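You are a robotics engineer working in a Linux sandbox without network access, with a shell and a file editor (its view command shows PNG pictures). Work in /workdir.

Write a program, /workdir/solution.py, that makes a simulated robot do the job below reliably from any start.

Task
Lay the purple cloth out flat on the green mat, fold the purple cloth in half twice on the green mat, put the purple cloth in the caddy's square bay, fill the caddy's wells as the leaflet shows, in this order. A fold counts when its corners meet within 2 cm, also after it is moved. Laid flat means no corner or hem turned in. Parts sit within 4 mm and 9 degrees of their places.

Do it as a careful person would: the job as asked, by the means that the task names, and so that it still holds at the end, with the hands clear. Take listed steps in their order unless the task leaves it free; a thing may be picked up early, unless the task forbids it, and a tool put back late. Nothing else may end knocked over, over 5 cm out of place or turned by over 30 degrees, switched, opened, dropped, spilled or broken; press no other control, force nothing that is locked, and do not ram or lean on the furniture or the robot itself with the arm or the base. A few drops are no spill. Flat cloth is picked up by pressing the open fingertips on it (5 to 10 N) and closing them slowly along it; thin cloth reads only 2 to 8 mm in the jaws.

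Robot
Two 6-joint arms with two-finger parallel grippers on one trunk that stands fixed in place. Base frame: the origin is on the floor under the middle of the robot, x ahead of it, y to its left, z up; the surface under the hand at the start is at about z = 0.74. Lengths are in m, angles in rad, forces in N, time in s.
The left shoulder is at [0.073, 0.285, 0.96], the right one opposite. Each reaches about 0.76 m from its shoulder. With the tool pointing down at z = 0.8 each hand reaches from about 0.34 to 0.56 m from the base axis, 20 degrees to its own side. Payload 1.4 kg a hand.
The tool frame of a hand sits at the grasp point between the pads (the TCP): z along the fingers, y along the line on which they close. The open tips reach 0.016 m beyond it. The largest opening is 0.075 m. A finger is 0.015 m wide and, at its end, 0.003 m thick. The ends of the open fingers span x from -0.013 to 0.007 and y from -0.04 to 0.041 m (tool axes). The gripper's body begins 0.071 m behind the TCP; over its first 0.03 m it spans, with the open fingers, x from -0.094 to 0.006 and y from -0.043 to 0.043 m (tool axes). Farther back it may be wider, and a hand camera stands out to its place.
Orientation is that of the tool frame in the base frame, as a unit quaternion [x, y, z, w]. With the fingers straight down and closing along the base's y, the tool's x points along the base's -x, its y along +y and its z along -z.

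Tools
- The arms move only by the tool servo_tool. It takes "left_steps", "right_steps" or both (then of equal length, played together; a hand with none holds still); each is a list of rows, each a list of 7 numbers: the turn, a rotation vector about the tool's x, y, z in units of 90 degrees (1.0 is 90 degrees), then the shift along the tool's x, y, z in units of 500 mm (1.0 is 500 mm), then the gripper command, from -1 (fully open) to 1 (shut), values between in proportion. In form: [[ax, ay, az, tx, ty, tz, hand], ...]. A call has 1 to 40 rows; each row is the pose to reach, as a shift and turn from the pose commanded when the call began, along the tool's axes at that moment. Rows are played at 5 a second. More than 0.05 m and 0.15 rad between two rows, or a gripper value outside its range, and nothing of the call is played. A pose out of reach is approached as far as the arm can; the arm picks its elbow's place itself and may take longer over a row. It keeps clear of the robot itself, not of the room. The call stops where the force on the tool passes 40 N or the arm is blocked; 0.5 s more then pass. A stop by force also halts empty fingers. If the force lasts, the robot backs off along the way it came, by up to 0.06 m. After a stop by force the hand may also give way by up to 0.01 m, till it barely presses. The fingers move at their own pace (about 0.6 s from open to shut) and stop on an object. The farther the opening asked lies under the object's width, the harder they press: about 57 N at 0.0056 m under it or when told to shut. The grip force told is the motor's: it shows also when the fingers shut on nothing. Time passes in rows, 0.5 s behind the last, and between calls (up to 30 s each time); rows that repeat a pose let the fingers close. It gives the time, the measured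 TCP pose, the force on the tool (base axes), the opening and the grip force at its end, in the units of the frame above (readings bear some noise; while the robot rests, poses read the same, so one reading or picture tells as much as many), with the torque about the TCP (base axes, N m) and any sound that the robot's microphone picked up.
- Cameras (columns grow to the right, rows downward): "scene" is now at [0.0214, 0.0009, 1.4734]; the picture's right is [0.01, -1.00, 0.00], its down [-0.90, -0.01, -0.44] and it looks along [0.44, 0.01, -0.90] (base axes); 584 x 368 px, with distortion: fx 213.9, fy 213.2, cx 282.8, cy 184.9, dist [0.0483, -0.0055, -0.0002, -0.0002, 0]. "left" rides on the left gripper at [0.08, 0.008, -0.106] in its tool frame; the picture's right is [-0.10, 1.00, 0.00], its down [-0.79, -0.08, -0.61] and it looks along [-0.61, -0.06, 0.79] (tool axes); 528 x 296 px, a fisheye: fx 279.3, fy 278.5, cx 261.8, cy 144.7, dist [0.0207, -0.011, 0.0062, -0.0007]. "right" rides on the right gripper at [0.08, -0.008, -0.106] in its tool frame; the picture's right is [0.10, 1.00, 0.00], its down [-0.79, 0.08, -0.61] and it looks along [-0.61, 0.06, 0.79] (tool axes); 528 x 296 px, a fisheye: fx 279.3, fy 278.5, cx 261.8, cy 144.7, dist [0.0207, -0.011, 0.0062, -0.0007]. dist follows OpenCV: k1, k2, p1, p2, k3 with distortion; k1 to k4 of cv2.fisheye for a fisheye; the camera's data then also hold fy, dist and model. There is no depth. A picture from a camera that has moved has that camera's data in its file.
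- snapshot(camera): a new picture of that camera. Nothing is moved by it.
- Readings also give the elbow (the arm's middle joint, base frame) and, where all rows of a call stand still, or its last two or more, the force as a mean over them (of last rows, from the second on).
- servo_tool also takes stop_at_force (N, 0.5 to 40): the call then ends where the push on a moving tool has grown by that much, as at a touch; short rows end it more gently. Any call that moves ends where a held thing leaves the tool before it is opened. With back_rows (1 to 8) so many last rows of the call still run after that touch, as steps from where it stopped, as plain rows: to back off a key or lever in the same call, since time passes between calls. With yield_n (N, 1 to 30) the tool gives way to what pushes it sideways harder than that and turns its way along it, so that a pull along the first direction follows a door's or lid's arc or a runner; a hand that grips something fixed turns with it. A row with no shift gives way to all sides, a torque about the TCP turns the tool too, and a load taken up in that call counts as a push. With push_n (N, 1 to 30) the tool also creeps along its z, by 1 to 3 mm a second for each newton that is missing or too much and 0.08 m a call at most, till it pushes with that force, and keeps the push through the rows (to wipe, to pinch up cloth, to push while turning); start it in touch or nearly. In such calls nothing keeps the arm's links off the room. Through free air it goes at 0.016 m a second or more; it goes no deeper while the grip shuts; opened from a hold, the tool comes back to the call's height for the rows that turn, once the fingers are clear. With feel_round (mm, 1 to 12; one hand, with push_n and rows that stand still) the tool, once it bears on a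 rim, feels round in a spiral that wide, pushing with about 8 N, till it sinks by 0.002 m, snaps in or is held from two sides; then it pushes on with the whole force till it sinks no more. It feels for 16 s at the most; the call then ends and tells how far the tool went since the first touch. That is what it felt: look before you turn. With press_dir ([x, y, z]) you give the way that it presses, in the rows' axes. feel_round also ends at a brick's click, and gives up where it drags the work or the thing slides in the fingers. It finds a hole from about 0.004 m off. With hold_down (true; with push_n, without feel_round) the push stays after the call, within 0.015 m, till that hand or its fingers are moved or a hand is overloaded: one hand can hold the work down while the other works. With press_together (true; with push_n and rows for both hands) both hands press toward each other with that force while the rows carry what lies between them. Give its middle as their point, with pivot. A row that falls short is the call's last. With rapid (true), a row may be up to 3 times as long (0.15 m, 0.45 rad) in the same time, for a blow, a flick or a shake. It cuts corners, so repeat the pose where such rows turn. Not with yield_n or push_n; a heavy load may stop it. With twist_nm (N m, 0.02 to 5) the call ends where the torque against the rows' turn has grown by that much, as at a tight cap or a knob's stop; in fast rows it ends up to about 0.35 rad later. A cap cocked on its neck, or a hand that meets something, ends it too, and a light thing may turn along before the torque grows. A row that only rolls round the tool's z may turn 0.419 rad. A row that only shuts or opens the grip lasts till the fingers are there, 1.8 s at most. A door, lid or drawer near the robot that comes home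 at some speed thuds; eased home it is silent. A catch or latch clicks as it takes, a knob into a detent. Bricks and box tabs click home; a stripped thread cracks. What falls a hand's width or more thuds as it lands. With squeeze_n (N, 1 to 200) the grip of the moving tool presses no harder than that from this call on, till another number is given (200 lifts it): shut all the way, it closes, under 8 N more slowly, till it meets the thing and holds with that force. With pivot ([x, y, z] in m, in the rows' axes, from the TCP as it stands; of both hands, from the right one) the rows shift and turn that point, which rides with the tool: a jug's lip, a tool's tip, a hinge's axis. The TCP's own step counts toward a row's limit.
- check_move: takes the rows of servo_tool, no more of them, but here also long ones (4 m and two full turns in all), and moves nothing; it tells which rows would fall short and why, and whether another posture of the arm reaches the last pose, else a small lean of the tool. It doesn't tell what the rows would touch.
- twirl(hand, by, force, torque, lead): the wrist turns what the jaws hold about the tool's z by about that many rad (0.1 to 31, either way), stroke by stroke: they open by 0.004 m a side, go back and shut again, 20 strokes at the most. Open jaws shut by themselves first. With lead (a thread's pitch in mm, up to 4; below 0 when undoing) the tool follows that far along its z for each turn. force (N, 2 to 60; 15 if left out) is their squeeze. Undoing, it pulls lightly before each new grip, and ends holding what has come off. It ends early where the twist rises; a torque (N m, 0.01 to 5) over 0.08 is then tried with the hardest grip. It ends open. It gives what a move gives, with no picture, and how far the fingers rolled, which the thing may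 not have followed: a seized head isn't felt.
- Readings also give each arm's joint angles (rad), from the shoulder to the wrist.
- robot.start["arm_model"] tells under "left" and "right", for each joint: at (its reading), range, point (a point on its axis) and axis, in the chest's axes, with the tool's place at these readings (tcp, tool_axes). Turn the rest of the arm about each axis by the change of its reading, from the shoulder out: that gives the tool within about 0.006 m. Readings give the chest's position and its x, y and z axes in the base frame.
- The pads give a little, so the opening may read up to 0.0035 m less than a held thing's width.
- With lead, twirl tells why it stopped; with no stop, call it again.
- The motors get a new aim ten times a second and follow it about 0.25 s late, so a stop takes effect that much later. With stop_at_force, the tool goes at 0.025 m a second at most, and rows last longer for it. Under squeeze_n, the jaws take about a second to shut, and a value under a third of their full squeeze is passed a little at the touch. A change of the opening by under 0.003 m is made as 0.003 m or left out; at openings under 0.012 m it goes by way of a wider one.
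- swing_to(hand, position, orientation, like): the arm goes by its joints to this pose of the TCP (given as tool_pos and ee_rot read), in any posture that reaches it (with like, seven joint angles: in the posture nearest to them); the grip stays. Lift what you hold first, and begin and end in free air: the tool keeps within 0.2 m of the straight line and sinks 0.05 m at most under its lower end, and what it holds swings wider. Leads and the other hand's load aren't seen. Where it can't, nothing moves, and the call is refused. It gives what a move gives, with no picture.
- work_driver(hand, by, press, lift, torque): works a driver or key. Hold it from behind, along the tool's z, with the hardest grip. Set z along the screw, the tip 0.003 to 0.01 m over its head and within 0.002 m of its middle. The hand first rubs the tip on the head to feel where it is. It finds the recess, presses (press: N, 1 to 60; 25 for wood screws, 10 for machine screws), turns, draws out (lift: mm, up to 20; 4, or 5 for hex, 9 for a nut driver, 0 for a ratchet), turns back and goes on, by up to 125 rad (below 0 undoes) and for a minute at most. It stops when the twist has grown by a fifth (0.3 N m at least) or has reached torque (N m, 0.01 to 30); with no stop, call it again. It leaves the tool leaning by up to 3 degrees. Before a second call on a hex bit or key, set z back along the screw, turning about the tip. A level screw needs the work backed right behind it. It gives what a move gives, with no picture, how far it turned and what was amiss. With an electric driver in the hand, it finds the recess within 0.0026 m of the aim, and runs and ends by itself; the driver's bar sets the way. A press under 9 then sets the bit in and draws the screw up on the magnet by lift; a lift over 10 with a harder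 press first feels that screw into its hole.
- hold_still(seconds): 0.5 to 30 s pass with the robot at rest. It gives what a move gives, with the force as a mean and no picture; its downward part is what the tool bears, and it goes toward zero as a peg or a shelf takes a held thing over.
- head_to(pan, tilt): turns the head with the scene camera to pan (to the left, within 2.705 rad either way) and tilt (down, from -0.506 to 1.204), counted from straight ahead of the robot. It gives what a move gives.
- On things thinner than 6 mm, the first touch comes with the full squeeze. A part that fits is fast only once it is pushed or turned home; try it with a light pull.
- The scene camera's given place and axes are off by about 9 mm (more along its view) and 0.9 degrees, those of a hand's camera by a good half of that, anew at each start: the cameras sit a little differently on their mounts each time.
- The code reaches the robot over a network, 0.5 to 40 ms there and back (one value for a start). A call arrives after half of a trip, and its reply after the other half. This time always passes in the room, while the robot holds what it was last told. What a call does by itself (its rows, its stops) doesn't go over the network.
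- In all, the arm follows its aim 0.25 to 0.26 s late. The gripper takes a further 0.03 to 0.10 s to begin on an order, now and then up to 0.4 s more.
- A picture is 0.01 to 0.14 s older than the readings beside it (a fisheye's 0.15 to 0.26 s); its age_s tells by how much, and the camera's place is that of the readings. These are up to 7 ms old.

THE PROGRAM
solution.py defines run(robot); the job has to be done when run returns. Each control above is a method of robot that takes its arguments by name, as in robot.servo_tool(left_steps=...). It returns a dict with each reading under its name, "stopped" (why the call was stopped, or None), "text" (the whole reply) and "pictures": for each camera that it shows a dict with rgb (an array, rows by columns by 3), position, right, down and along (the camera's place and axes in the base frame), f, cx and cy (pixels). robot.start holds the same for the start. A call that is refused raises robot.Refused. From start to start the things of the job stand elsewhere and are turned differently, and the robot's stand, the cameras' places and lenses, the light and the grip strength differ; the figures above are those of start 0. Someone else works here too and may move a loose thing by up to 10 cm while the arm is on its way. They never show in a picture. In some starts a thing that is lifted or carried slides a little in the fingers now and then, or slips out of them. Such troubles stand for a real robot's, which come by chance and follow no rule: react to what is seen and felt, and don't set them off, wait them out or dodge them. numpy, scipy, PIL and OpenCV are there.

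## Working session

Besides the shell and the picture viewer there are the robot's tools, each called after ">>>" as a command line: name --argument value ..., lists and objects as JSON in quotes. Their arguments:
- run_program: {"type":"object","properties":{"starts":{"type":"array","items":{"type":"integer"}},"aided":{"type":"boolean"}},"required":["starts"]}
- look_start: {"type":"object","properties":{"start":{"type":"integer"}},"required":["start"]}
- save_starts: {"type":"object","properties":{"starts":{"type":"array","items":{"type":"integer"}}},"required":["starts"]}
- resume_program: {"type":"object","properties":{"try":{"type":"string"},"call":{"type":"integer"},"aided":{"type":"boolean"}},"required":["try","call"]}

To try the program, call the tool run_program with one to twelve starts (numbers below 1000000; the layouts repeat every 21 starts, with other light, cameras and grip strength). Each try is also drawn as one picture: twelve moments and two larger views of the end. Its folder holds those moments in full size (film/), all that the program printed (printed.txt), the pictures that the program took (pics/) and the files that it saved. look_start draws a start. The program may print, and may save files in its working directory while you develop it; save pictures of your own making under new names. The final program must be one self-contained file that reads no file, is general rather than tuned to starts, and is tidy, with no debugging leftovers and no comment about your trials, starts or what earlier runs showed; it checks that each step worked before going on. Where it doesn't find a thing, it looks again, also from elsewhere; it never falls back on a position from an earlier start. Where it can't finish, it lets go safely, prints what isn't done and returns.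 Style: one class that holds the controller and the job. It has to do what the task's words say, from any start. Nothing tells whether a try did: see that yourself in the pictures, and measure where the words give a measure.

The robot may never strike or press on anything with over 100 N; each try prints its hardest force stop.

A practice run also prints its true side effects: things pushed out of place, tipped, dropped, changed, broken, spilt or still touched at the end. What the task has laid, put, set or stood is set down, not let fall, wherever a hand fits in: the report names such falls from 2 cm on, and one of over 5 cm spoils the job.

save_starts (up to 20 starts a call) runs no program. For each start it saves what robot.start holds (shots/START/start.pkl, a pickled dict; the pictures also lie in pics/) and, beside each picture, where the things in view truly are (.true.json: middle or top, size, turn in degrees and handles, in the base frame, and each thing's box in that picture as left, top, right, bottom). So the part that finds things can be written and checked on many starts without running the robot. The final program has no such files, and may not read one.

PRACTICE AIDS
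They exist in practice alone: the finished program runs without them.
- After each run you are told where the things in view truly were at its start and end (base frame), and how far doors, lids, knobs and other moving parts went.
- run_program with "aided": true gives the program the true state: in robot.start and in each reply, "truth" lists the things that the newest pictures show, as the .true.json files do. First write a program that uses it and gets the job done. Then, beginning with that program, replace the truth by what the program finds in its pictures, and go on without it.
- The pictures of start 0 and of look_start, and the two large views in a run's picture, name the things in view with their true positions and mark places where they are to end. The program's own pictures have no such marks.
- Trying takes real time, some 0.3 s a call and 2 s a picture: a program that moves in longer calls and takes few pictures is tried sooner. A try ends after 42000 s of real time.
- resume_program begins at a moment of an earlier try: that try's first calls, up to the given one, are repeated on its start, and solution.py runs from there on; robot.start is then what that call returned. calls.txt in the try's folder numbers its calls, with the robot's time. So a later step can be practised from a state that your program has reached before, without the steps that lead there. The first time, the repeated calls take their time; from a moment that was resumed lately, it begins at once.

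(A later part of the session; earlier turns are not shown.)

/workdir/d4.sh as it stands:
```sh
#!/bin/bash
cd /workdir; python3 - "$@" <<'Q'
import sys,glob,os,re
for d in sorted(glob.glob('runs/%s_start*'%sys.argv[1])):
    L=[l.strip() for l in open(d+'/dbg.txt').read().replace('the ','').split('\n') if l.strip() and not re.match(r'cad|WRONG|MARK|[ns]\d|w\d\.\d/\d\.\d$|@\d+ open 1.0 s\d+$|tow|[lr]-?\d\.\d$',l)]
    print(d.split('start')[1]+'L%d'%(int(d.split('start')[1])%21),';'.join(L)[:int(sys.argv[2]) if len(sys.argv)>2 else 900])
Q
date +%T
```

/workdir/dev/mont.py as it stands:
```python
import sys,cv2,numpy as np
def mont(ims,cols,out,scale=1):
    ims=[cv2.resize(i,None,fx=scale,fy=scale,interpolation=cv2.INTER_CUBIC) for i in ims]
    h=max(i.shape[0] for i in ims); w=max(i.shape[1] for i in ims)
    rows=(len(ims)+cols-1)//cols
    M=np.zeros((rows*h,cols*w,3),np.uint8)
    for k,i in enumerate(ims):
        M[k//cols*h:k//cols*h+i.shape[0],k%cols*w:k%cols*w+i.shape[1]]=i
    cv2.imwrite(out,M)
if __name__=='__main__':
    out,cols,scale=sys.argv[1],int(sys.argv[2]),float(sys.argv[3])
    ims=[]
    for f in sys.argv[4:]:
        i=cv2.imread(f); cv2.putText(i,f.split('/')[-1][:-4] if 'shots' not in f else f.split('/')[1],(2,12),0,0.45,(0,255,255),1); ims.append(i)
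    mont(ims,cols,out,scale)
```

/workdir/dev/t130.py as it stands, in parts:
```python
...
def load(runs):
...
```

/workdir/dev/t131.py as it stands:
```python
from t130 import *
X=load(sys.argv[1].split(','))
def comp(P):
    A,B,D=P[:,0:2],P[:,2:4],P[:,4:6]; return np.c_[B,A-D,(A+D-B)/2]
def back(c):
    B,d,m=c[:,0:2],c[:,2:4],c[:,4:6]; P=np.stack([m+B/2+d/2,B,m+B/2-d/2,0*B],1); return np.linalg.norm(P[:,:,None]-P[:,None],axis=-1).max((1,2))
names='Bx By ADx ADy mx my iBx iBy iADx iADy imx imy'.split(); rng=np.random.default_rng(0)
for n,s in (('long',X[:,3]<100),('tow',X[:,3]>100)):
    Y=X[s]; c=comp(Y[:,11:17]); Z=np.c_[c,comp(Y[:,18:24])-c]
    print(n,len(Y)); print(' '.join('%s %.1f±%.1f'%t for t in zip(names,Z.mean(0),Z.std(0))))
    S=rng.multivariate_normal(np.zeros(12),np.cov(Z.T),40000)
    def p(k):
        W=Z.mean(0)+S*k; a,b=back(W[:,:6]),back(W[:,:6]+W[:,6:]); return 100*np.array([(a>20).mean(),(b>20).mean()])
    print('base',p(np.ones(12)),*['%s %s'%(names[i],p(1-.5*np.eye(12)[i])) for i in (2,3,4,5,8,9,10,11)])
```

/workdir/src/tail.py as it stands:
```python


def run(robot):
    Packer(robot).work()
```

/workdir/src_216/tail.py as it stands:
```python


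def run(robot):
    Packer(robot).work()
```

```bash
cd /workdir/dev && for r in 217,218,220,221 223,224; do echo == $r; python3 t130.py $r v; python3 t131.py $r; done; ls ../runs | sed 's/_.*//' | sort -n | uniq -c | tail -10; sed -n 268,308p ../src/p4_cloth.py
```

```text
== 217,218,220,221
484 1 0 | 5.3 155.2 5.7 | -2 14 -3 8 | 5 6 -4 8 4 1 11 | 2 16 -3 12 5 9 16
489 6 0 | 6.5 150.9 5.6 | 3 12 -2 9 | 18 12 -2 10 16 9 22 | 4 19 -3 10 12 11 19
496 13 0 | 7.0 154.5 4.6 | -1 12 -5 7 | 4 13 -4 7 -1 4 14 | -2 13 -3 7 0 3 13
495 12 0 | 4.6 158.8 2.8 | 0 12 -3 6 | 6 9 -5 -4 1 -6 17 | 6 10 -4 -5 2 -9 19
526 1 0 | 8.6 155.2 2.9 | 1 10 -2 5 | 7 4 -1 4 6 -3 10 | -5 -4 -1 -2 -6 -10 12
531 6 0 | 8.8 153.1 0.2 | 0 10 -6 3 | -1 -2 -4 4 -2 -12 16 | -4 4 -3 0 -6 -11 15
503 20 0 | 6.4 152.7 7.3 | 0 14 -6 9 | 6 7 1 11 7 6 11 | -6 7 -3 11 -1 4 11
501 18 0 | 7.0 148.1 0.0 | 0 6 -7 1 | 6 14 -7 1 -3 -1 18 | -3 15 -8 1 -5 1 15
537 12 0 | 6.3 155.0 4.2 | -2 13 -7 6 | -2 10 -7 6 -8 -4 15 | -5 13 -5 5 -6 0 14
559 13 0 | 6.5 158.7 3.4 | -2 10 -4 5 | 1 5 0 8 1 0 8 | -4 2 4 8 2 0 10
587 20 0 | 6.7 155.2 9.8 | 0 17 -1 14 | 2 4 0 12 -4 2 12 | -6 1 -1 10 -4 -6 16
566 20 0 | 5.4 150.8 8.9 | 0 15 -3 12 | -5 -1 -3 13 1 2 14 | -10 -5 -3 9 0 -4 16
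558 12 0 | 6.2 154.2 6.0 | -2 15 -3 10 | 0 8 -3 9 -4 2 9 | 1 13 1 10 4 5 13
552 6 0 | 8.0 157.0 0.3 | -2 8 -5 5 | 6 11 -5 5 2 -11 22 | 2 14 -5 5 9 -4 19
547 1 0 | 6.6 159.1 3.8 | 0 13 -1 8 | 7 12 -1 9 7 -8 20 | 6 10 1 1 10 -6 16
543 18 0 | 6.5 153.5 6.5 | -2 13 -6 11 | 0 8 -6 9 0 4 11 | -2 13 -4 11 2 6 13
557 11 40 | 6.3 161.0 7.1 | 4 12 -1 9 | -2 7 2 7 -2 -2 10 | -6 10 -1 8 -3 3 12
494 11 40 | 8.0 163.5 9.8 | -3 15 -3 13 | -1 7 -1 7 -2 -4 11 | -7 3 -1 5 -7 -11 17
515 11 40 | 6.4 156.0 5.7 | -4 13 -2 10 | 7 18 -2 9 8 9 19 | -4 14 -2 4 -4 0 15
499 16 40 | 6.8 156.7 8.4 | -3 14 -2 10 | 4 10 4 10 3 9 11 | -2 11 1 9 5 9 11
564 18 40 | 6.7 151.4 9.1 | -9 16 -6 12 | -7 3 -5 14 4 6 15 | -14 2 -5 17 -5 4 18
562 16 45 | 6.2 155.5 9.6 | -1 16 0 12 | 5 4 -1 11 -1 4 11 | -5 3 -2 12 -2 2 12
578 11 50 | 4.3 157.9 8.4 | -8 13 -2 11 | 24 6 -2 12 9 2 27 | 13 7 2 12 13 5 15
504 0 60 | 6.8 153.5 2.2 | 1 11 -4 5 | 5 9 -2 4 1 -2 12 | 5 15 -1 6 6 2 16
483 0 75 | 7.4 151.7 2.9 | 1 14 -6 5 | -4 6 -5 5 -7 -4 10 | -5 15 -1 9 -4 0 16
546 0 80 | 7.6 157.9 8.0 | 0 15 0 10 | 4 13 0 10 9 7 14 | -4 11 0 8 4 3 12
567 0 80 | 7.7 147.6 0.0 | -3 8 -7 1 | -2 10 -6 2 -10 -6 18 | -4 10 -5 1 -10 -5 16
525 0 95 | 6.2 166.1 13.2 | 7 20 -6 14 | 8 -4 -5 8 -2 -6 18 | 9 -4 3 5 -1 -27 32
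487 4 140 | 4.6 152.6 4.8 | 0 14 -2 8 | -2 0 -3 9 2 -1 11 | -6 -2 -1 6 1 0 9
488 5 140 | 6.6 155.6 9.5 | -12 17 -3 10 | -1 4 -2 13 10 11 15 | -4 -2 0 10 5 -1 13
563 17 140 | 7.3 154.0 1.0 | -7 8 -1 6 | 0 4 -2 5 8 -1 12 | -4 0 -1 6 4 0 8
528 3 145 | 8.4 150.9 4.9 | -12 10 -13 5 | -10 6 -12 6 0 7 13 | -10 13 -7 12 -1 14 16
540 15 145 | 6.7 153.9 0.6 | 8 8 -5 1 | 14 11 -3 4 6 -3 18 | 0 0 -1 -3 -4 -14 15
493 10 145 | 5.6 152.4 4.0 | 7 12 -3 8 | 6 4 -5 8 4 2 12 | -7 -2 -3 8 -8 -7 16
486 3 145 | 6.4 151.8 5.9 | 5 11 1 9 | 10 7 0 11 11 5 13 | -1 -1 0 10 2 -1 11
542 17 145 | 7.2 157.0 5.3 | 10 12 -3 6 | 8 12 -5 6 7 7 14 | 3 10 -3 3 2 -1 11
500 17 145 | 4.6 158.6 7.1 | -1 15 -7 8 | -2 8 -8 6 5 4 13 | -8 3 -5 11 -2 0 12
497 14 150 | 4.7 157.6 10.4 | -4 18 -3 12 | 4 11 -2 9 9 10 13 | -2 10 -2 7 5 5 10
491 8 150 | 6.9 147.0 1.3 | -1 11 0 6 | 9 -1 0 6 6 -1 11 | -1 -3 0 6 -2 -4 10
490 7 150 | 6.5 154.3 0.7 | 6 10 -7 3 | 4 7 -4 3 0 -4 12 | -3 5 -7 -2 -8 -10 16
498 15 155 | 8.1 151.7 6.2 | 12 15 -5 6 | 0 2 -6 8 0 2 10 | -6 1 -3 8 -2 4 9
534 9 160 | 6.3 150.9 1.7 | 3 11 -6 7 | 2 6 -5 8 0 2 9 | -2 8 -3 5 -2 0 8
485 2 165 | 7.7 153.4 7.4 | 2 12 -1 9 | 6 6 -1 10 -1 0 10 | -5 6 -3 12 -10 2 12
513 9 165 | 7.0 158.3 2.3 | -9 11 3 6 | -1 6 1 8 7 -2 12 | 1 10 3 5 7 1 11
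544 19 165 | 6.5 151.8 6.2 | 0 14 -1 9 | 0 3 0 9 0 3 9 | 0 8 1 7 4 3 8
565 19 165 | 6.1 156.9 10.1 | 6 20 6 13 | 1 11 5 16 4 16 17 | -12 4 1 9 -8 7 14
502 19 170 | 6.4 154.7 7.0 | 6 16 -1 9 | 11 8 0 8 0 5 14 | -2 4 -2 8 -4 1 8
492 9 170 | 6.8 152.8 7.4 | 4 17 6 12 | 11 12 6 12 3 8 16 | -7 -2 3 7 -7 -4 15
notow 16 f1 [-0.6 12.1 -4.   7.4] [1.4 2.7 2.  3.3]
 mat [ 3.8  7.5 -3.2  7.   1.4 -0.9 14.4] [5.1 4.5 2.4 4.2 5.5 5.8 4.3]
 bay [-1.6  8.8 -2.5  5.8  1.1 -0.7 14.8] [4.5 7.  2.7 5.1 5.6 6.6 2.7]
 inc [-5.4  1.3  0.7 -1.2 -0.3  0.2  0.4] [4.3 4.5 1.9 2.9 4.9 4.5 2.7]
tow 32 f1 [ 0.2 13.4 -2.6  8.3] [6.1 3.1 3.8 3.3]
 mat [ 3.5  6.8 -2.2  8.2  2.8  2.6 13.4] [6.5 4.4 3.6 3.2 4.9 5.4 3.7]
 bay [-3.1  5.2 -1.4  7.2 -1.1 -0.6 13.2] [5.3 5.7 2.6 4.  5.5 7.3 4.5]
 inc [-6.6 -1.5  0.8 -1.  -4.  -3.2 -0.2] [4.9 4.9 2.6 3.1 4.9 6.1 4.4]
long 28
Bx -2.6±2.7 By 7.5±3.9 ADx 2.4±5.0 ADy 7.5±6.3 mx 3.7±5.2 my -0.1±4.1 iBx 0.8±2.4 iBy -0.8±2.8 iADx -4.6±3.9 iADy 1.9±4.6 imx -3.5±3.7 imy 0.5±3.8
base [10.5 16.2] ADx [ 8.  15.3] ADy [ 5.7 12.4] mx [ 7.  14.5] my [ 7.9 11. ] iADx [10.5 16.2] iADy [10.5 14.8] imx [10.5 16. ] imy [10.5 11.5]
tow 20
Bx -2.3±4.0 By 8.2±3.0 ADx -0.6±6.2 ADy 2.9±4.7 mx 4.9±3.3 my 0.8±3.2 iBx 0.7±2.3 iBy -1.5±3.3 iADx -1.9±2.9 iADy 0.9±3.2 imx -6.7±4.0 imy -2.5±4.3
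base [2.9 2.1] ADx [1.1 1.7] ADy [2.1 1.2] mx [1.5 2.3] my [2.1 1.7] iADx [2.9 2.3] iADy [2.9 1.8] imx [2.9 1.6] imy [2.9 1. ]
== 223,224
610 1 0 | 6.5 153.4 7.1 | 2 14 1 9 | 9 4 11 11 -3 -2 19 | 0 4 10 5 -8 -2 19
615 6 0 | 7.7 152.0 3.3 | -1 14 -3 6 | -3 11 4 5 -6 -2 13 | -5 15 6 4 -4 4 16
627 18 0 | 6.1 158.1 9.1 | 0 17 -3 11 | 11 9 -3 8 -2 4 14 | -3 12 -4 9 -5 6 12
621 12 0 | 6.8 160.1 13.6 | -4 20 -9 16 | -3 5 -6 18 -3 9 19 | -7 3 -6 17 2 7 18
620 11 40 | 6.4 157.7 4.3 | -2 12 -2 7 | 2 5 -1 3 0 -5 10 | -4 14 -1 9 -1 -2 16
625 16 40 | 6.1 153.1 7.9 | 1 17 1 11 | 0 3 11 11 -3 3 16 | -6 5 11 13 -4 4 19
609 0 80 | 4.7 155.2 6.5 | -1 15 0 9 | 1 -2 5 4 6 -6 10 | 1 5 6 4 9 -13 20
613 4 145 | 7.5 150.7 1.6 | 5 9 2 3 | 3 5 3 5 -3 -3 10 | -9 1 2 7 -14 -14 26
611 2 150 | 7.6 149.0 2.3 | 0 11 -4 3 | 8 9 -1 5 1 2 12 | -1 15 -3 9 -1 6 15
616 7 155 | 6.8 153.7 6.4 | 1 17 -5 7 | 4 11 6 11 -3 6 13 | -4 12 1 8 -3 3 13
619 10 155 | 6.3 157.7 3.4 | -1 9 -4 5 | 3 8 -5 4 6 -6 15 | 4 15 -1 7 11 -1 17
623 14 155 | 4.5 157.1 4.0 | 2 11 -1 7 | 9 12 -1 5 5 -1 15 | 3 10 -4 1 5 -2 12
notow 4 f1 [-0.8 16.2 -3.5 10.5] [2.2 2.5 3.6 3.6]
 mat [ 3.5  7.2  1.5 10.5 -3.5  2.2 16.2] [6.5 2.9 6.6 4.8 1.5 4.6 2.8]
 bay [-3.8  8.5  1.5  8.8 -3.8  3.8 16.2] [2.6 5.1 6.7 5.1 3.6 3.5 2.7]
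 inc [-7.2  1.2  0.  -1.8 -0.2  1.5  0. ] [4.7 2.4 1.2 2.6 4.  3.  1.9]
tow 8 f1 [ 0.6 12.6 -1.6  6.5] [2.1 3.1 2.4 2.6]
 mat [ 3.8  6.4  2.1  6.   1.1 -1.2 12.6] [3.  4.3 4.8 3.  3.8 4.2 2.3]
 bay [-2.   9.6  1.4  7.2  0.2 -2.4 17.2] [4.2 5.  4.7 3.3 7.5 7.  4.2]
 inc [-5.8  3.2 -0.8  1.2 -0.9 -1.1  4.6] [4.1 4.4 2.5 3.2 4.4 5.3 5.6]
long 7
Bx 3.0±6.2 By 8.6±4.9 ADx 4.0±6.0 ADy 4.9±5.3 mx -1.1±4.3 my -1.7±2.9 iBx 0.1±1.0 iBy 0.1±3.4 iADx -5.9±2.7 iADy 2.9±5.1 imx -3.0±3.2 imy 1.8±2.2
base [12.4 24. ] ADx [ 9.3 21.1] ADy [10.1 20.6] mx [ 8.5 20. ] my [11.3 20.4] iADx [12.4 24.2] iADy [12.4 19.4] imx [12.4 22.9] imy [12.4 21.8]
tow 5
Bx 0.4±3.8 By 6.0±2.5 ADx 4.2±3.8 ADy 9.4±3.5 mx 3.1±4.3 my 1.3±2.1 iBx -1.4±3.0 iBy 0.4±3.3 iADx -5.2±2.5 iADy 2.8±2.6 imx -3.5±4.1 imy 0.0±4.5
base [ 3.7 22. ] ADx [ 2.8 21.1] ADy [ 3.2 21.9] mx [ 0.9 18.1] my [ 3.  19.4] iADx [ 3.7 22.3] iADy [ 3.7 22.4] imx [ 3.7 18.2] imy [ 3.7 15. ]
     12 215
     12 216
     12 217
     12 218
     12 219
     12 220
     12 221
     12 222
     12 223
     12 224
        share = np.clip((0.21 - (tip - pivot) @ np.cross(UP, line)) / 0.08, 0, 1)
        if share > 0.2:
            goal = at_height(pivot + about_z(-0.16 * share) @ (tip - pivot) * 0.98, tip[2] + 0.03)
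            self.carry({"left": [(tip + 0.025 * UP, axes), (goal, turn(-0.4 * share * line) @ axes)]})

    def take_free_hem(self, hem):
        """Takes the crumpled cloth by the ends of one hem. Gives how the hands hold it, and the hem's frame."""
        facing, hold, corners = heading(hem["left"].point - hem["right"].point) - np.pi / 2, {}, {}
        for hand in SIDE:
            offset, *hold[hand] = self.take_corner(hand, hem[hand], facing)
            if hand == "left":
                self.make_room(hem["right"].point)
            corners[hand] = self.pose(hand)[0] - offset
        return hold, hem_frame(corners)

    def take_near_hem(self, shape):
        """Takes the open cloth by its near corners. Gives how the hands hold it, and the hem's frame."""
        seen = cloth_box(self.draw_away(shape), self.sheet[2])[2]
        corners = {"right": seen[0], "left": seen[1]}
        facing = hem_frame(corners)[2]
        flips = {hand: better_flipped(hand, (corners[hand], facing)) for hand in SIDE}

        def bites():
            return {hand: self.plan_bite(hand, corners[hand] - 0.011 * towards(facing + side * np.pi / 2),
                                         facing, CORNER_BITE, flips[hand], BITE_LEAN[hand]) for hand, side in SIDE.items()}

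        self.hover(bites(), FULL_OPENING)
        corners = {hand: corner_near(self.look(hand), corners[hand], towards(facing + side * 0.75 * np.pi)).point
                   for hand, side in SIDE.items()}
        pinned = self.bite(bites(), facing, CORNER_BITE)
        if not all(self.holds_cloth(hand) and self.width(hand) < 0.01 for hand in SIDE):
            raise Trouble("a corner of the cloth was missed or bunched up")
        spots = {hand: hem_spot(hand, pinned[hand] - corners[hand], facing) * [0, 1, 0] + [PLEAT[hand], 0, 0] for hand in SIDE}
        return {hand: (spots[hand], flips[hand]) for hand in SIDE}, hem_frame(corners)

    def spread(self, hold, start):
        """Lifts the cloth by one hem till it hangs open, and draws it down onto the mat."""
        sheet = self.sheet
        start[2] = sheet[2] + wrap(start[2] - sheet[2])
        for gone, turned, z, tilt in ((0.15, 0.15, 0.86, 0.1), (0.5, 0.55, 0.97, 0.4), (1, 1, 1.07, 0.4)):
            self.carry_hem(hold, start + (sheet - start) * [gone, gone, turned], [(0, z, tilt)], 0.005)
```

```bash
cd /workdir && cat dev/e90.py && cat dev/t133.py && for r in 222 223; do ./d4.sh $r 300; done; diff safe_220.py <(cat src/p*.py src/tail.py)
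```

```text
def _st(j,r,goals,*a):
    f=sys._getframe(2)
    if f.f_code.co_name!='fold_first': return
    hem,hold,aside=[f.f_locals[k] for k in('hem','hold','aside')]; L=lambda p:1e3*local(p,hem); row=[1e3*aside]
    for h,i in (('left',1),('right',0)):
        est=L(j.pose(h)[0]); keepe=j.errors[h],list(j.sightings[h]); v=j.look(h); j.errors[h],j.sightings[h]=keepe
        tip=L(v.tool[0]+v.tool[1]@TIP); T=L(TT(j))
        row+=[1e3*(hold[h][0][1]-aside-.15*SIDE[h]),*(est-L(goals[h])),*(tip-est),*(T[i]-tip),*(T[i]-T[3-i])[:2],*np.array(j.reply[h+'_force'])@about_z(hem[2])]
    D('ROW',*['%.1f'%x for x in row])
hook('settle',after=_st)
class Done(Exception): pass
def _stop(j,*a): raise Done
hook('fold_second',before=_stop)
_ex=experiment
def experiment(j):
    with suppress(Done): _ex(j)
def _fo(j,*a,**k):
    if sys._getframe(2).f_code.co_name=='fold_first': j.snapshot('left'); j.folds=1; gaps(j,'OPENED ')
hook('follow',before=_fo)
import glob,re,sys,numpy as np
np.set_printoptions(precision=1,suppress=True,linewidth=220)
X=[]
for r in sys.argv[1].split(','):
  for d in sorted(glob.glob('/workdir/runs/%s_*/dbg.txt'%r)):
    t=open(d).read(); s=int(d.split('start')[1].split('/')[0]); row=re.findall(r'^ROW (.*)$',t,re.M); f=re.findall(r'^@\d+ A(\S+)/(\S+) B(\S+)/(\S+)$',t,re.M)
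    if row and f: X.append([s,*map(float,row[-1].split()),*map(float,f[-1])])
X=np.array(X); F=lambda v:'/'.join('%.0f'%x for x in v)
if __name__=='__main__':
  print('start aside | spot follow model corner-tip gap force | ... | after A B')
  for x in X: print(int(x[0]),'L%d'%(x[0]%21),x[1],*['| %.0f %s %s %s g%s F%s'%(y[0],F(y[1:4]),F(y[4:7]),F(y[7:10]),F(y[10:12]),F(y[12:15])) for y in (x[2:17],x[17:32])],'| B',F(x[34:36]),'A',F(x[32:34]))
588L0 @86 open 0.99 s286;ROW 11.2 -8.7 1.2 -2.4 0.7 -0.1 -0.9 -0.5 0.3 6.1 9.9 7.4 8.4 1.5 -1.9 -0.5 9.6 0.8 3.6 1.7 -0.6 0.6 0.2 -1.5 -2.3 4.1 13.1 22.4 1.2 2.5 -0.8;@119 A-2/10 B0/6
589L1 ROW 12.5 -8.6 0.1 -3.7 0.2 0.7 -2.0 -1.2 -2.7 11.9 9.0 5.6 11.4 0.1 -2.0 -0.5 9.2 -1.6 1.7 -0.8 -0.3 -0.2 0.7 -2.0 -1.0 3.1 13.0 21.5 -0.1 1.5 -1.0;@111 A1/14 B-2/9
590L2 ROW 8.7 -12.1 -3.8 -4.5 -2.0 0.3 -0.9 -0.2 -3.2 10.2 6.2 0.2 4.0 -1.8 -2.2 2.2 10.3 1.6 3.1 0.1 0.6 -0.7 -0.9 -3.6 -1.5 6.8 14.1 20.3 1.4 4.4 -1.1;@111 A-1/13 B-3/6
591L3 @77 open 0.99 s275;!95 1r force on tool passe;ROW 12.5 -12.4 -1.9 -2.2 -1.7 2.1 -1.4 -1.5 -3.3 10.2 8.2 5.0 12.5 -1.6 -2.7 1.6 11.3 -2.5 -0.3 -0.3 1.5 -0.7 1.1 -1.2 1.1 2.2 15.0 24.4 -0.8 -3.3 1.2;@117 A5/9 B2/8
593L5 ROW 8.7 -12.1 -0.2 -1.7 0.1 0.7 -0.6 -1.7 -1.8 10.4 7.6 6.4 7.5 -0.2 -1.2 0.6 9.4 0.5 -1.7 -0.5 4.4 1.9 -1.6 -2.1 -2.0 3.1 16.6 16.9 2.8 2.4 -0.6;@108 A9/17 B2/10
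594L6 ROW 12.5 -9.4 1.5 -2.6 0.8 0.9 -1.2 -0.1 -4.5 9.6 10.3 4.6 10.2 0.4 -1.5 1.5 8.3 1.0 3.0 2.5 -0.5 -1.2 0.7 -2.1 0.5 3.8 14.3 21.5 -0.4 0.3 -1.7;@108 A1/12 B-5/7
600L12 @77 open 0.99 s284;ROW 12.5 -8.4 -1.0 -2.3 -0.5 0.4 -1.9 -0.9 -3.7 10.4 9.3 1.9 12.0 -0.5 -1.7 0.7 8.8 -1.1 1.4 1.5 -0.9 0.4 -0.2 -2.3 -2.8 5.7 10.9 20.1 -0.4 2.8 0.4;@110 A-2/8 B-6/2
602L14 @77 open 0.99 s284;w20.7/2.0;a corner of cloth was missed or bunched up;@100 open 0.98 s280;!116 1r force on tool passe;ROW 8.3 -11.1 -1.7 -4.5 -1.4 0.7 -1.5 -0.7 -5.1 9.7 11.1 0.1 3.0 -0.9 -3.6 1.6 11.8 0.7 5.1 0.6 -0.4 0.5 -0.8 -6.0 -13.2 10.1 9.3 11.7 2.5 6.0 -1.4;@138 A3/7 B-6/3
603L15 ROW 8.9 -13.8 -2.0 -2.3 -1.6 -0.8 -2.9 1.4 -3.6 11.6 7.2 1.6 5.1 -2.0 -2.5 1.4 9.6 -1.1 1.2 0.4 6.6 0.6 -2.0 -2.0 -1.0 2.6 18.6 20.4 1.9 4.9 0.3;@112 A7/9 B-5/5
605L17 @77 open 0.98 s292;ROW 9.0 -10.5 -1.5 -2.4 -0.7 -0.0 -1.3 0.4 -3.9 8.0 8.3 3.0 7.0 -1.0 -2.5 0.6 8.5 -1.5 2.6 0.4 2.6 -1.1 -0.4 -0.6 -0.2 1.0 12.9 22.1 2.0 5.3 -1.0;@115 A-9/14 B-2/8
606L18 ROW 12.5 -8.7 0.4 -2.7 -0.5 0.7 -1.1 0.4 -4.4 6.4 9.1 3.9 8.7 -0.1 -1.3 1.1 9.8 -1.6 2.6 1.1 -1.0 -0.2 0.3 -3.3 -3.9 6.6 10.2 21.1 0.2 3.0 -0.5;@111 A-1/10 B-5/8
608L20 ROW 12.5 -8.6 -0.4 -2.2 0.9 -0.5 -1.2 -0.2 -4.2 8.4 9.3 2.6 11.7 0.9 -2.7 -0.8 10.7 0.4 2.3 0.2 1.0 0.8 0.5 -2.2 -1.0 4.3 13.9 25.6 1.4 2.6 0.0;@115 A0/15 B-4/12
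15:23:21
588L0 @77 open 0.98 s282;w8.5;@94 open 0.99 s289;!105 2l force on tool passe;ROW 10.9 -8.5 2.1 -1.0 2.0 1.5 -1.4 -1.8 -2.0 8.5 9.9 7.5 8.3 0.6 -2.4 0.2 10.4 -0.3 0.3 -0.4 1.0 -0.8 0.3 -1.6 -4.0 6.1 12.8 20.3 -1.1 -1.0 -0.8;OPENED A5/15 B2/6;!131  l:meet robot's;@136 A2/11 B1/6
589L1 ROW 12.5 -8.1 0.8 -0.6 1.4 0.4 -1.5 -1.6 -3.9 8.8 9.2 4.1 8.5 1.0 -1.2 -0.7 8.8 -0.1 -0.2 0.6 -1.1 -0.0 -0.3 -1.7 2.0 2.8 13.5 26.5 -0.4 1.0 -1.3;OPENED A4/21 B-1/9;@116 A1/17 B-1/9
590L2 ROW 8.6 -11.7 -0.2 -0.2 -0.1 0.3 -0.4 -0.5 -3.3 8.0 6.6 5.2 3.7 -1.0 -1.3 2.0 10.9 1.6 2.0 -0.3 1.4 -1.5 0.2 -3.2 -1.3 5.2 15.5 23.1 2.1 3.0 0.1;OPENED A6/10 B-2/5;@117 A-5/11 B-2/5
591L3 @76 open 0.98 s269 NOTFLAT;ROW 9.0 -9.9 -0.4 0.4 1.6 1.3 -0.8 -2.8 -3.8 6.3 10.2 4.8 6.2 1.4 0.7 -1.0 12.1 2.0 2.3 1.4 1.0 -0.5 0.2 -3.4 -3.5 5.4 13.1 26.5 1.7 3.9 0.0;OPENED A1/24 B-1/9;@147 A-11/19 B-1/9
593L5 !57  r:meet other ar;ROW 8.6 -13.4 -1.4 -1.2 0.3 0.7 0.3 -2.1 -3.3 11.6 8.8 3.5 5.2 0.6 -1.2 -1.7 10.8 0.2 -1.1 -1.2 1.2 -0.2 0.1 -3.0 2.2 6.1 13.1 24.4 0.7 -0.5 0.8;OPENED A9/16 B-1/8;!117  l:meet robot's;@122 A-4/19 B-1/8
594L6 @76 open 0.99 s283;ROW 12.5 -9.8 -2.2 -1.6 -1.3 0.7 -0.9 0.0 -3.8 9.6 9.3 1.8 7.0 -1.1 0.4 0.5 10.2 0.2 -1.2 -1.4 -1.1 -0.6 0.2 -1.6 -0.8 4.2 12.4 23.3 0.8 2.9 -1.9;OPENED A3/18 B-4/7;@113 A0/14 B-5/8
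600L12 ROW 12.5 -9.5 -0.8 0.7 -0.2 0.7 -1.7 -0.1 -3.2 9.0 9.3 3.1 9.0 -2.6 -1.3 1.4 8.7 0.7 0.3 0.4 -0.4 -0.2 -1.0 -0.3 1.5 2.6 13.3 26.8 -0.0 -0.4 -0.1;OPENED A4/21 B-2/9;@118 A1/17 B-3/9
602L14 @77 open 0.98 s293;!96 1r force on tool passe;ROW 8.7 -13.3 -0.4 -0.1 -0.1 0.4 -0.6 -1.1 -3.0 9.7 7.2 4.2 2.7 1.3 -1.3 -1.1 10.3 4.9 2.5 -0.4 0.3 -1.4 -0.4 -3.4 1.0 4.9 16.2 25.8 2.1 4.6 -0.8;OPENED A13/15 B1/6;@123 A6/15 B1/6
603L15 ROW 8.7 -12.7 1.2 1.1 -0.2 -1.9 -1.5 1.3 -4.0 8.1 10.0 1.9 2.1 -1.3 -0.5 0.3 10.5 0.8 0.9 0.3 3.8 0.3 -1.7 -1.8 -1.9 2.4 16.5 22.2 0.8 3.7 1.0;OPENED A16/11 B-2/5;@118 A9/12 B-2/5
605L17 @77 open 0.99 s292;ROW 8.6 -11.4 0.1 -1.3 1.1 0.0 -1.1 0.4 -3.8 7.9 8.4 4.0 0.4 1.0 -0.4 0.5 9.6 -0.5 0.8 -3.7 0.8 -0.8 -0.9 -2.2 -1.6 3.6 13.8 20.7 1.2 -0.3 -1.2;OPENED A6/15 B-3/4;@119 A4/12 B-3/4
606L18 ROW 12.5 -9.7 0.3 0.1 1.2 0.1 -1.2 -0.4 -3.4 10.0 8.3 4.1 9.6 -0.6 -1.1 -0.9 10.5 0.3 -1.9 -0.4 -1.1 0.1 0.3 -1.1 1.0 3.1 13.2 26.7 -1.8 -1.3 -0.6;OPENED A3/22 B-3/6;@118 A0/17 B-6/6
608L20 ROW 12.5 -8.8 -0.4 0.2 -1.6 -0.2 0.6 0.2 -1.0 10.4 1.4 6.5 13.8 2.4 -0.4 1.5 10.2 0.5 -0.6 0.1 -0.5 1.1 0.3 -3.6 -2.4 6.7 9.7 26.4 0.9 0.7 -0.2;OPENED A2/16 B0/6;@116 A-1/13 B0/6
15:23:21
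1565c1565
<         aside = 0.0125 - 0.026 * np.linalg.norm(self.plan_strip_move(hem))
---
>         aside = 0.0132 - 0.03 * np.linalg.norm(self.plan_strip_move(hem))
1567,1568c1567,1570
<         stations = (0.165, 0.875, 0.25), (0.115, 0.848, 0.3), (0.068, 0.818, 0.4), (0.025, 0.778, 0.4), (0, 0.758, 0.4)
<         self.settle(self.carry_hem(hold, hem, stations), 0.002, 2)
---
>         self.carry_hem(hold, hem, [(0.165, 0.875, 0.25), (0.115, 0.848, 0.3), (0.068, 0.818, 0.4), (0.025, 0.778, 0.4)])
>         self.look("right")
>         # A taut hem would spring towards the hand that opens last.
>         self.settle(self.carry_hem(hold, hem, [(0, 0.758, 0.4)], 0.0025), 0.002, 2)
```

```bash
cd /workdir && sed -n 228,268p src/p4_cloth.py && cat dev/e60.py dev/e86.py dev/half.py
```

```text
        self.hover({hand: pose}, 0.042)
        view, offsets = self.look(hand), np.outer(np.arange(-0.03, 0.031, 0.001), unit(axes[:, 1] * [1, 1, 0]))
        across = sample(view.purple, project(view, tip + 0.01 * UP + offsets))
        if across.sum() < 6:
            raise Trouble("a corner of the cloth is not where it was expected")
        tip = tip + raised * across @ offsets / across.sum()
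        self.touch_down({hand: (tip, axes)}, 0 if raised else 7.0, 0.028)
        self.grip({hand: 0.0}, 4, squeeze_n=200)

    def take_corner(self, hand, corner, facing):
        """Takes hold of a hem's corner. Gives the fingertips' offset from it, their spot on the hem and the hand's flip."""
        inward, closing, drawn_in = {"left": (-1.2, 0.2, 0.024), "right": (0.7, 0.5, -0.01)}[hand]
        point = self.inspect_corner(hand, corner)
        raised = point[2] > CLOTH_Z + 0.005
        flipped = better_flipped(hand, (point, facing + closing), (place([-0.13, 0.14 * SIDE[hand], 0], self.sheet), self.sheet[2]))
        if raised and hand == "right":
            with suppress(Trouble):
                poses, flipped = self.plan_scoop(hand, point, facing + closing, flipped)
                self.scoop_corner(hand, poses)
                offset = self.pose(hand)[0] - point
        if not self.holds_cloth(hand):
            offset = (0.012 if raised else 0.017) * towards(facing + inward)
            tip = at_height(point + offset, RAISED_Z - 0.016 if raised else MAT_Z)
            poses, flipped = self.plan_nip(hand, tip, facing + closing, flipped)
            self.nip_corner(hand, poses[0], raised)
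        if not self.holds_cloth(hand):
            raise Trouble(f"the {hand} hand missed its corner of the cloth")
        return offset, hem_spot(hand, offset + drawn_in * towards(facing), facing), flipped

    def carry_hem(self, hold, frame, stations, slack=-0.001):
        """Carries the hem's middle through stations: x and z in `frame`, the hands' tilt, and y if it is not 0."""
        routes = {hand: [(place([x, sum(y) - slack * SIDE[hand], z] + spot, frame), jaw_axes(frame[2], tilt, SPLAY * SIDE[hand], flipped))
                         for x, z, tilt, *y in stations] for hand, (spot, flipped) in hold.items()}
        self.carry(routes)
        return {hand: route[-1][0] for hand, route in routes.items()}

    def make_room(self, pivot):
        """Leans the left hand, and swings its corner about the hem's other end, till the right arm can pass."""
        tip, axes = self.pose("left")
        line = towards(bearing("right", pivot))
        share = np.clip((0.21 - (tip - pivot) @ np.cross(UP, line)) / 0.08, 0, 1)
hook('plan_towing',after=lambda j,r,h,*a: setattr(j,'pt',h[0]+'%.1f'%r[0][1][2,0]))
hook('stow',after=lambda j,r,*a: D(j.pt))
_g=Packer.grip
def g2(j,o,*a,**k):
    r=_g(j,o,*a,**k); n=traceback.extract_stack()[-2].name
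    if n in('scoop_corner','nip_corner') and 0 in o.values(): D(n[0]+'%.1f'%(1e3*j.width(list(o)[0])))
    return r
Packer.grip=g2
hook('bite',after=lambda j,r,g,*a,**k: D('w'+'/'.join('%.1f'%(1e3*j.width(h)) for h in g)))
def experiment(j):
    if j.reply['t']>1:
        V=nextv(); globals().update(V.get('G',{})); back(j,*V['at']); j.folds=V.get('folds',j.folds); lf=j.lay_flat; j.lay_flat=lambda: (setattr(j,'lay_flat',lf),j.survey_cloth())[1]
    else: begin(j)
    j.pack_cloth(); D("C"+ii(local(TT(j)[2],j.caddy)[:2]-BAY_MIDDLE),j.robot.truth["purple cloth"]["top_z"])
    if FULL: D('PARTS'); mark(j,'parts'); j.fill_wells(); j.survey_cloth()
def _sf(j,r,end):
    import sys; sur=sys._getframe(2).f_locals["surplus"]
    j.e86=end; keep(j,j.last86,'Xk5'); T=1e3*local(TT(j),end)
    D('K c5=%.1f sur=%.1f fix=%.1f tip=%.1f/%.1f'%(1e3*(r/.7+.152),1e3*sur,1e3*r,*(1e3*local(j.pose('left')[0]-MAT_Z*UP,end)[1:])),'B%.0f C%.0f'%(T[1,1],T[2,1]))
hook('shortfall',after=_sf)
_scn=Packer.scene
def scn(j,*a):
    v=_scn(j,*a); Packer.last86=v; return v
Packer.scene=scn
def _so(j,h,o):
    if h=='left' and o==.03 and hasattr(j,'e86'):
        D('K tip=%.1f/%.1f'%(*(1e3*local(j.pose('left')[0]-MAT_Z*UP,j.e86)[1:]),)); del j.e86
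hook('slip_out',before=_so)
FULL=False
```

```bash
cd /workdir && cat dev/t75.py; ls runs/224_*610*/ runs/224_*610*/pics | head -100; cat dev/cl.py; cat dev/devtools.py
```

```text
import sys,glob,pickle,cv2,numpy as np
from mont import *
ims=[]
for pat in sys.argv[1].split(','):
  for d in sorted(glob.glob('/workdir/runs/'+pat)):
    for e in pickle.load(open(d+'/log.pkl','rb')):
        if any(e.get('tag','').startswith(t) for t in sys.argv[2].split(',')):
            i=np.clip(e['pic']['rgb'][...,::-1]*1.3,0,255).astype(np.uint8).copy()
            if len(sys.argv)>5: x0,y0,x1,y1=map(int,sys.argv[5].split(',')); i=i[y0:y1,x0:x1].copy()
            cv2.putText(i,d.split('start')[1]+' '+e['tag'][:8]+' %d'%e['n'],(2,10),0,.35,(0,255,255)); ims.append(i)
mont(ims,int(sys.argv[3]),'/workdir/view/a.png',float(sys.argv[4]))
runs/224_start610/:
calls.txt
dbg.txt
film
film.png
lag.npy
log.pkl
pics
printed.txt
solution.py
state_113.pkl
state_147.pkl
state_177.pkl
state_43.pkl
state_81.pkl
state_end.pkl

runs/224_start610/pics:
000_left.json
000_left.png
000_right.json
000_right.png
000_scene.json
000_scene.png
007_scene.json
007_scene.png
010_scene.json
010_scene.png
012_left.json
012_left.png
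015_left.json
015_left.png
017_left.json
017_left.png
020_left.json
020_left.png
022_left.json
022_left.png
025_left.json
025_left.png
030_right.json
030_right.png
033_right.json
033_right.png
035_right.json
035_right.png
038_right.json
038_right.png
040_right.json
040_right.png
042_right.json
042_right.png
046_scene.json
046_scene.png
050_right.json
050_right.png
053_scene.json
053_scene.png
057_left.json
057_left.png
062_left.json
062_left.png
074_right.json
074_right.png
079_right.json
079_right.png
100_scene.json
100_scene.png
105_left.json
105_left.png
107_right.json
107_right.png
123_left.json
123_left.png
125_right.json
125_right.png
128_right.json
128_right.png
136_scene.json
136_scene.png
140_left.json
140_left.png
146_left.json
146_left.png
149_left.json
149_left.png
162_left.json
162_left.png
164_scene.json
164_scene.png
172_scene.json
172_scene.png
175_right.json
175_right.png
179_right.json
179_right.png
180_scene.json
180_scene.png
193_scene.json
193_scene.png
import glob
def M(j,x,y,z=.742): return place([x,y,z],j.mat)
def mm(j,P): return np.round(local(P,j.mat)*1e3).astype(int).tolist()
def rep(j,h,tag=''):
    R=j.pose(h)[1]
    D(tag,h,'tip',mm(j,j.pose(h)[0]),'w %.1f'%(1e3*j.width(h)),'F',j.reply[h+'_force'],'y_z %.2f x_z %.2f'%(R[2,1],R[2,0]),'n',j.robot.n)
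def variant(): return eval(open('/workdir/dev/variant.txt').read())
def back(j,run,tag):
    restore(j,f'/workdir/runs/{run}/state_{tag}.pkl')
    for e in pickle.load(open(f'/workdir/runs/{run}/log.pkl','rb')): j.robot.truth.update({t['name']:t for t in e['truth'] or [] if 'cloth' not in t['name'] and t['name'] not in j.robot.truth})
def tc(j,tag):
    c=j.robot.truth['purple cloth']; P=np.round(local(c['own_corners'],true_mat(j))*1e3).astype(int)
    D(tag,P.tolist(),'open',c['lies_open'],'top',c['top_z']); return P
def hook(name,before=None,after=None):
    f=getattr(Packer,name)
    def g(j,*a,**k):
        if before: before(j,*a,**k)
        r=f(j,*a,**k)
        if after: after(j,r,*a,**k)
        return r
    setattr(Packer,name,g)
def who(): return [f.name for f in traceback.extract_stack() if f.name not in('g','<lambda>','who','look','scene','<dictcomp>','<listcomp>')][-1]
hook('look',after=lambda j,v,h,*a,**k: keep(j,v,who()+' '+h[0]+str(j.robot.n)))
hook('scene',after=lambda j,v,*a,**k: keep(j,v,'scene'+str(j.robot.n)))
def nextv():
    V=variant(); n=int(open('/workdir/dev/count.txt').read()); open('/workdir/dev/count.txt','w').write(str(n+1)); D(V[n%len(V)].get('n',n)); return V[n%len(V)]
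def gaps(j,tag):
    c=j.robot.truth['purple cloth']; P=np.round(local(c['own_corners'],true_mat(j))*1e3).astype(int)[:,:2]
    if tag=='f1': D(tag,'A-D',*(P[0]-P[3]),'B-C',*(P[1]-P[2]),'top',c['top_z'])
    else: D(tag,'C',*P[2],'A',*(P[0]-P[2]),'B',*(P[1]-P[2]),'D',*(P[3]-P[2]),'MAX',round(cdist(P,P).max()),'top',c['top_z'])

# ======== development harness ========
import pickle, os, sys, time, traceback
np.set_printoptions(precision=4,suppress=True,linewidth=170)
_dbg=open('dbg.txt','w') if not globals().get('OFFLINE') else sys.stdout
import builtins
def D(*a): builtins.print(*a,file=_dbg,flush=True)
if not globals().get('OFFLINE'): print=lambda t: D(t.replace('Trying again, as ','')[:-1])
class Spy:
    def __init__(s,robot): s.r=robot; s.start=robot.start; s.Refused=robot.Refused; s.n=0; s.pics=[]; s.lag=[]; s.truth={}; s.take(robot.start); s.job=None
    def take(s,r):
        for t in r.get('truth') or []: s.truth[t['name']]=t
    def __getattr__(s,k):
        def f(**a):
            r=getattr(s.r,k)(**a); s.n+=1; s.take(r)
            if k=='servo_tool': s.lag+=[np.r_[SIDE[h],len(a[h+'_steps']),s.job.command[h],np.delete(r[h+'_joint angles'],2),r[h+'_force'],r[h+'_tool_pos']] for h in SIDE if h+'_steps' in a and h not in s.job.adrift and not r['stopped']]
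            if k=='snapshot': s.pics.append(dict(n=s.n,cam=a['camera'],pic=r['pictures'][a['camera']],reply={k:v for k,v in s.job.reply.items() if k!='pictures'},truth=r.get('truth')))
            elif r.get('stopped') or any('out of reach' in x for x in r): D('!%d'%s.n,(r.get('stopped') or '').split(';')[0][15:].replace(' (right hand):','r').replace(' (left hand):','l').replace('the ','')[:22],*[x[0]+':'+r[x].split(': ')[-1].replace('the arm would ','')[:17] for x in r if 'out of reach' in x])
            if 'blocked' in (r.get('stopped') or ''): D(r['stopped'],r['left_force'],r['right_force'],r['left_tool_pos'],r['left_joint angles'],s.job.command['left'])
            return r
        return f
def state(j): return {k:({PARTS.index(p):f for p,f in v.items()} if k=='poses' else [PARTS.index(p) for p in v] if k=='seated' else v) for k,v in j.__dict__.items() if k not in('robot','reply','held','ruled_out','lost','last_view','lay_flat','bite')}
def mark(j,tag):
    pickle.dump(state(j),open(f'state_{tag}.pkl','wb')); D('MARK',tag,j.robot.n,'t',round(j.reply['t']))
def restore(j,path):
    j.adrift=set(); j.__dict__.update(pickle.load(open(path,'rb')))
    j.poses={PARTS[i]:f for i,f in j.poses.items()}; j.poses.update({PARTS[i]:(f,np.eye(3)) for i,f in j.__dict__.pop('feet',{}).items()}); j.seated=[PARTS[i] for i in j.seated]
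    if j.gaze is None: j.gaze=j.pan=heading(place([0,-.2,0],j.mat))
    if 'aim' in j.__dict__: j.command={h:inverse(h,p)[0] for h,p in j.__dict__.pop('aim').items()}
def keep(j,view,tag=''):
    [e for e in j.robot.pics if e['pic']['rgb'] is view.rgb][0].update(pose=view.pose,tag=tag,hidden=view.hidden>0,tool=getattr(view,'tool',None),mat=j.mat,caddy=j.caddy); return view
def true_mat(j):
    T=j.robot.truth; m=np.array(T['green mat']['top']); d=np.array(T["caddy's square bay"]['top'])-m
    if not hasattr(j,'tm'): j.tm=np.r_[m[:2],heading(d)-np.arctan2(-.479,.030)]
    return j.tm
def mine(j,P): return place(local(P,true_mat(j)),j.mat)
def cloth(j,tag=''):
    keep(j,j.scene(),tag); c=j.robot.truth.get('purple cloth')
    if c: D(tag,'corners',np.round(local(c['own_corners'],true_mat(j))*1e3).astype(int).tolist(),'open',c['lies_open'],'top',c['top_z']); return mine(j,c['own_corners'])
def run(robot):
    spy=Spy(robot); j=Packer(spy); spy.job=j
    try: experiment(j)
    except Exception as e: D('EXC',repr(e),[f'{f.name}:{f.lineno}' for f in traceback.extract_tb(e.__traceback__) if f.name not in('g','run')])
    np.save('lag.npy',spy.lag); pickle.dump(spy.pics,open('log.pkl','wb')); mark(j,'end'); robot.head_to(pan=2.5,tilt=-.4)
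    with suppress(Exception): j.rise(*SIDE); j.swing({h:(arm_base(h)+[0,.4*SIDE[h],.25],tool_axes(1.6*SIDE[h],1.3)) for h in SIDE})
    [robot.snapshot(camera=c) for c in('scene','left','right')]
```

```bash
cd /workdir/dev && cat > t134.py <<'Q'
import sys,glob,pickle,cv2,numpy as np
from mont import *
ims=[]
for pat in sys.argv[1].split(','):
  for d in sorted(glob.glob('/workdir/runs/'+pat)):
    E=[e for e in pickle.load(open(d+'/log.pkl','rb')) if e.get('tag','').startswith(sys.argv[2])]
    e=E[int(sys.argv[3])]
    i=np.clip(e['pic']['rgb'][...,::-1]*1.5,0,255).astype(np.uint8).copy()
    x0,y0,x1,y1=map(int,sys.argv[6].split(',')); i=i[y0:y1,x0:x1].copy()
    cv2.putText(i,d.split('start')[1],(2,10),0,.35,(0,255,255)); ims.append(i)
mont(ims,int(sys.argv[4]),'/workdir/view/a.png',float(sys.argv[5]))
Q
python3 t134.py 224_*610,224_*625,224_*616,224_*615,224_*627,224_*619,221_*559,221_*558,221_*562 bite_strip 0 3 1.6 140,40,400,220
```

```text
(no output)
```

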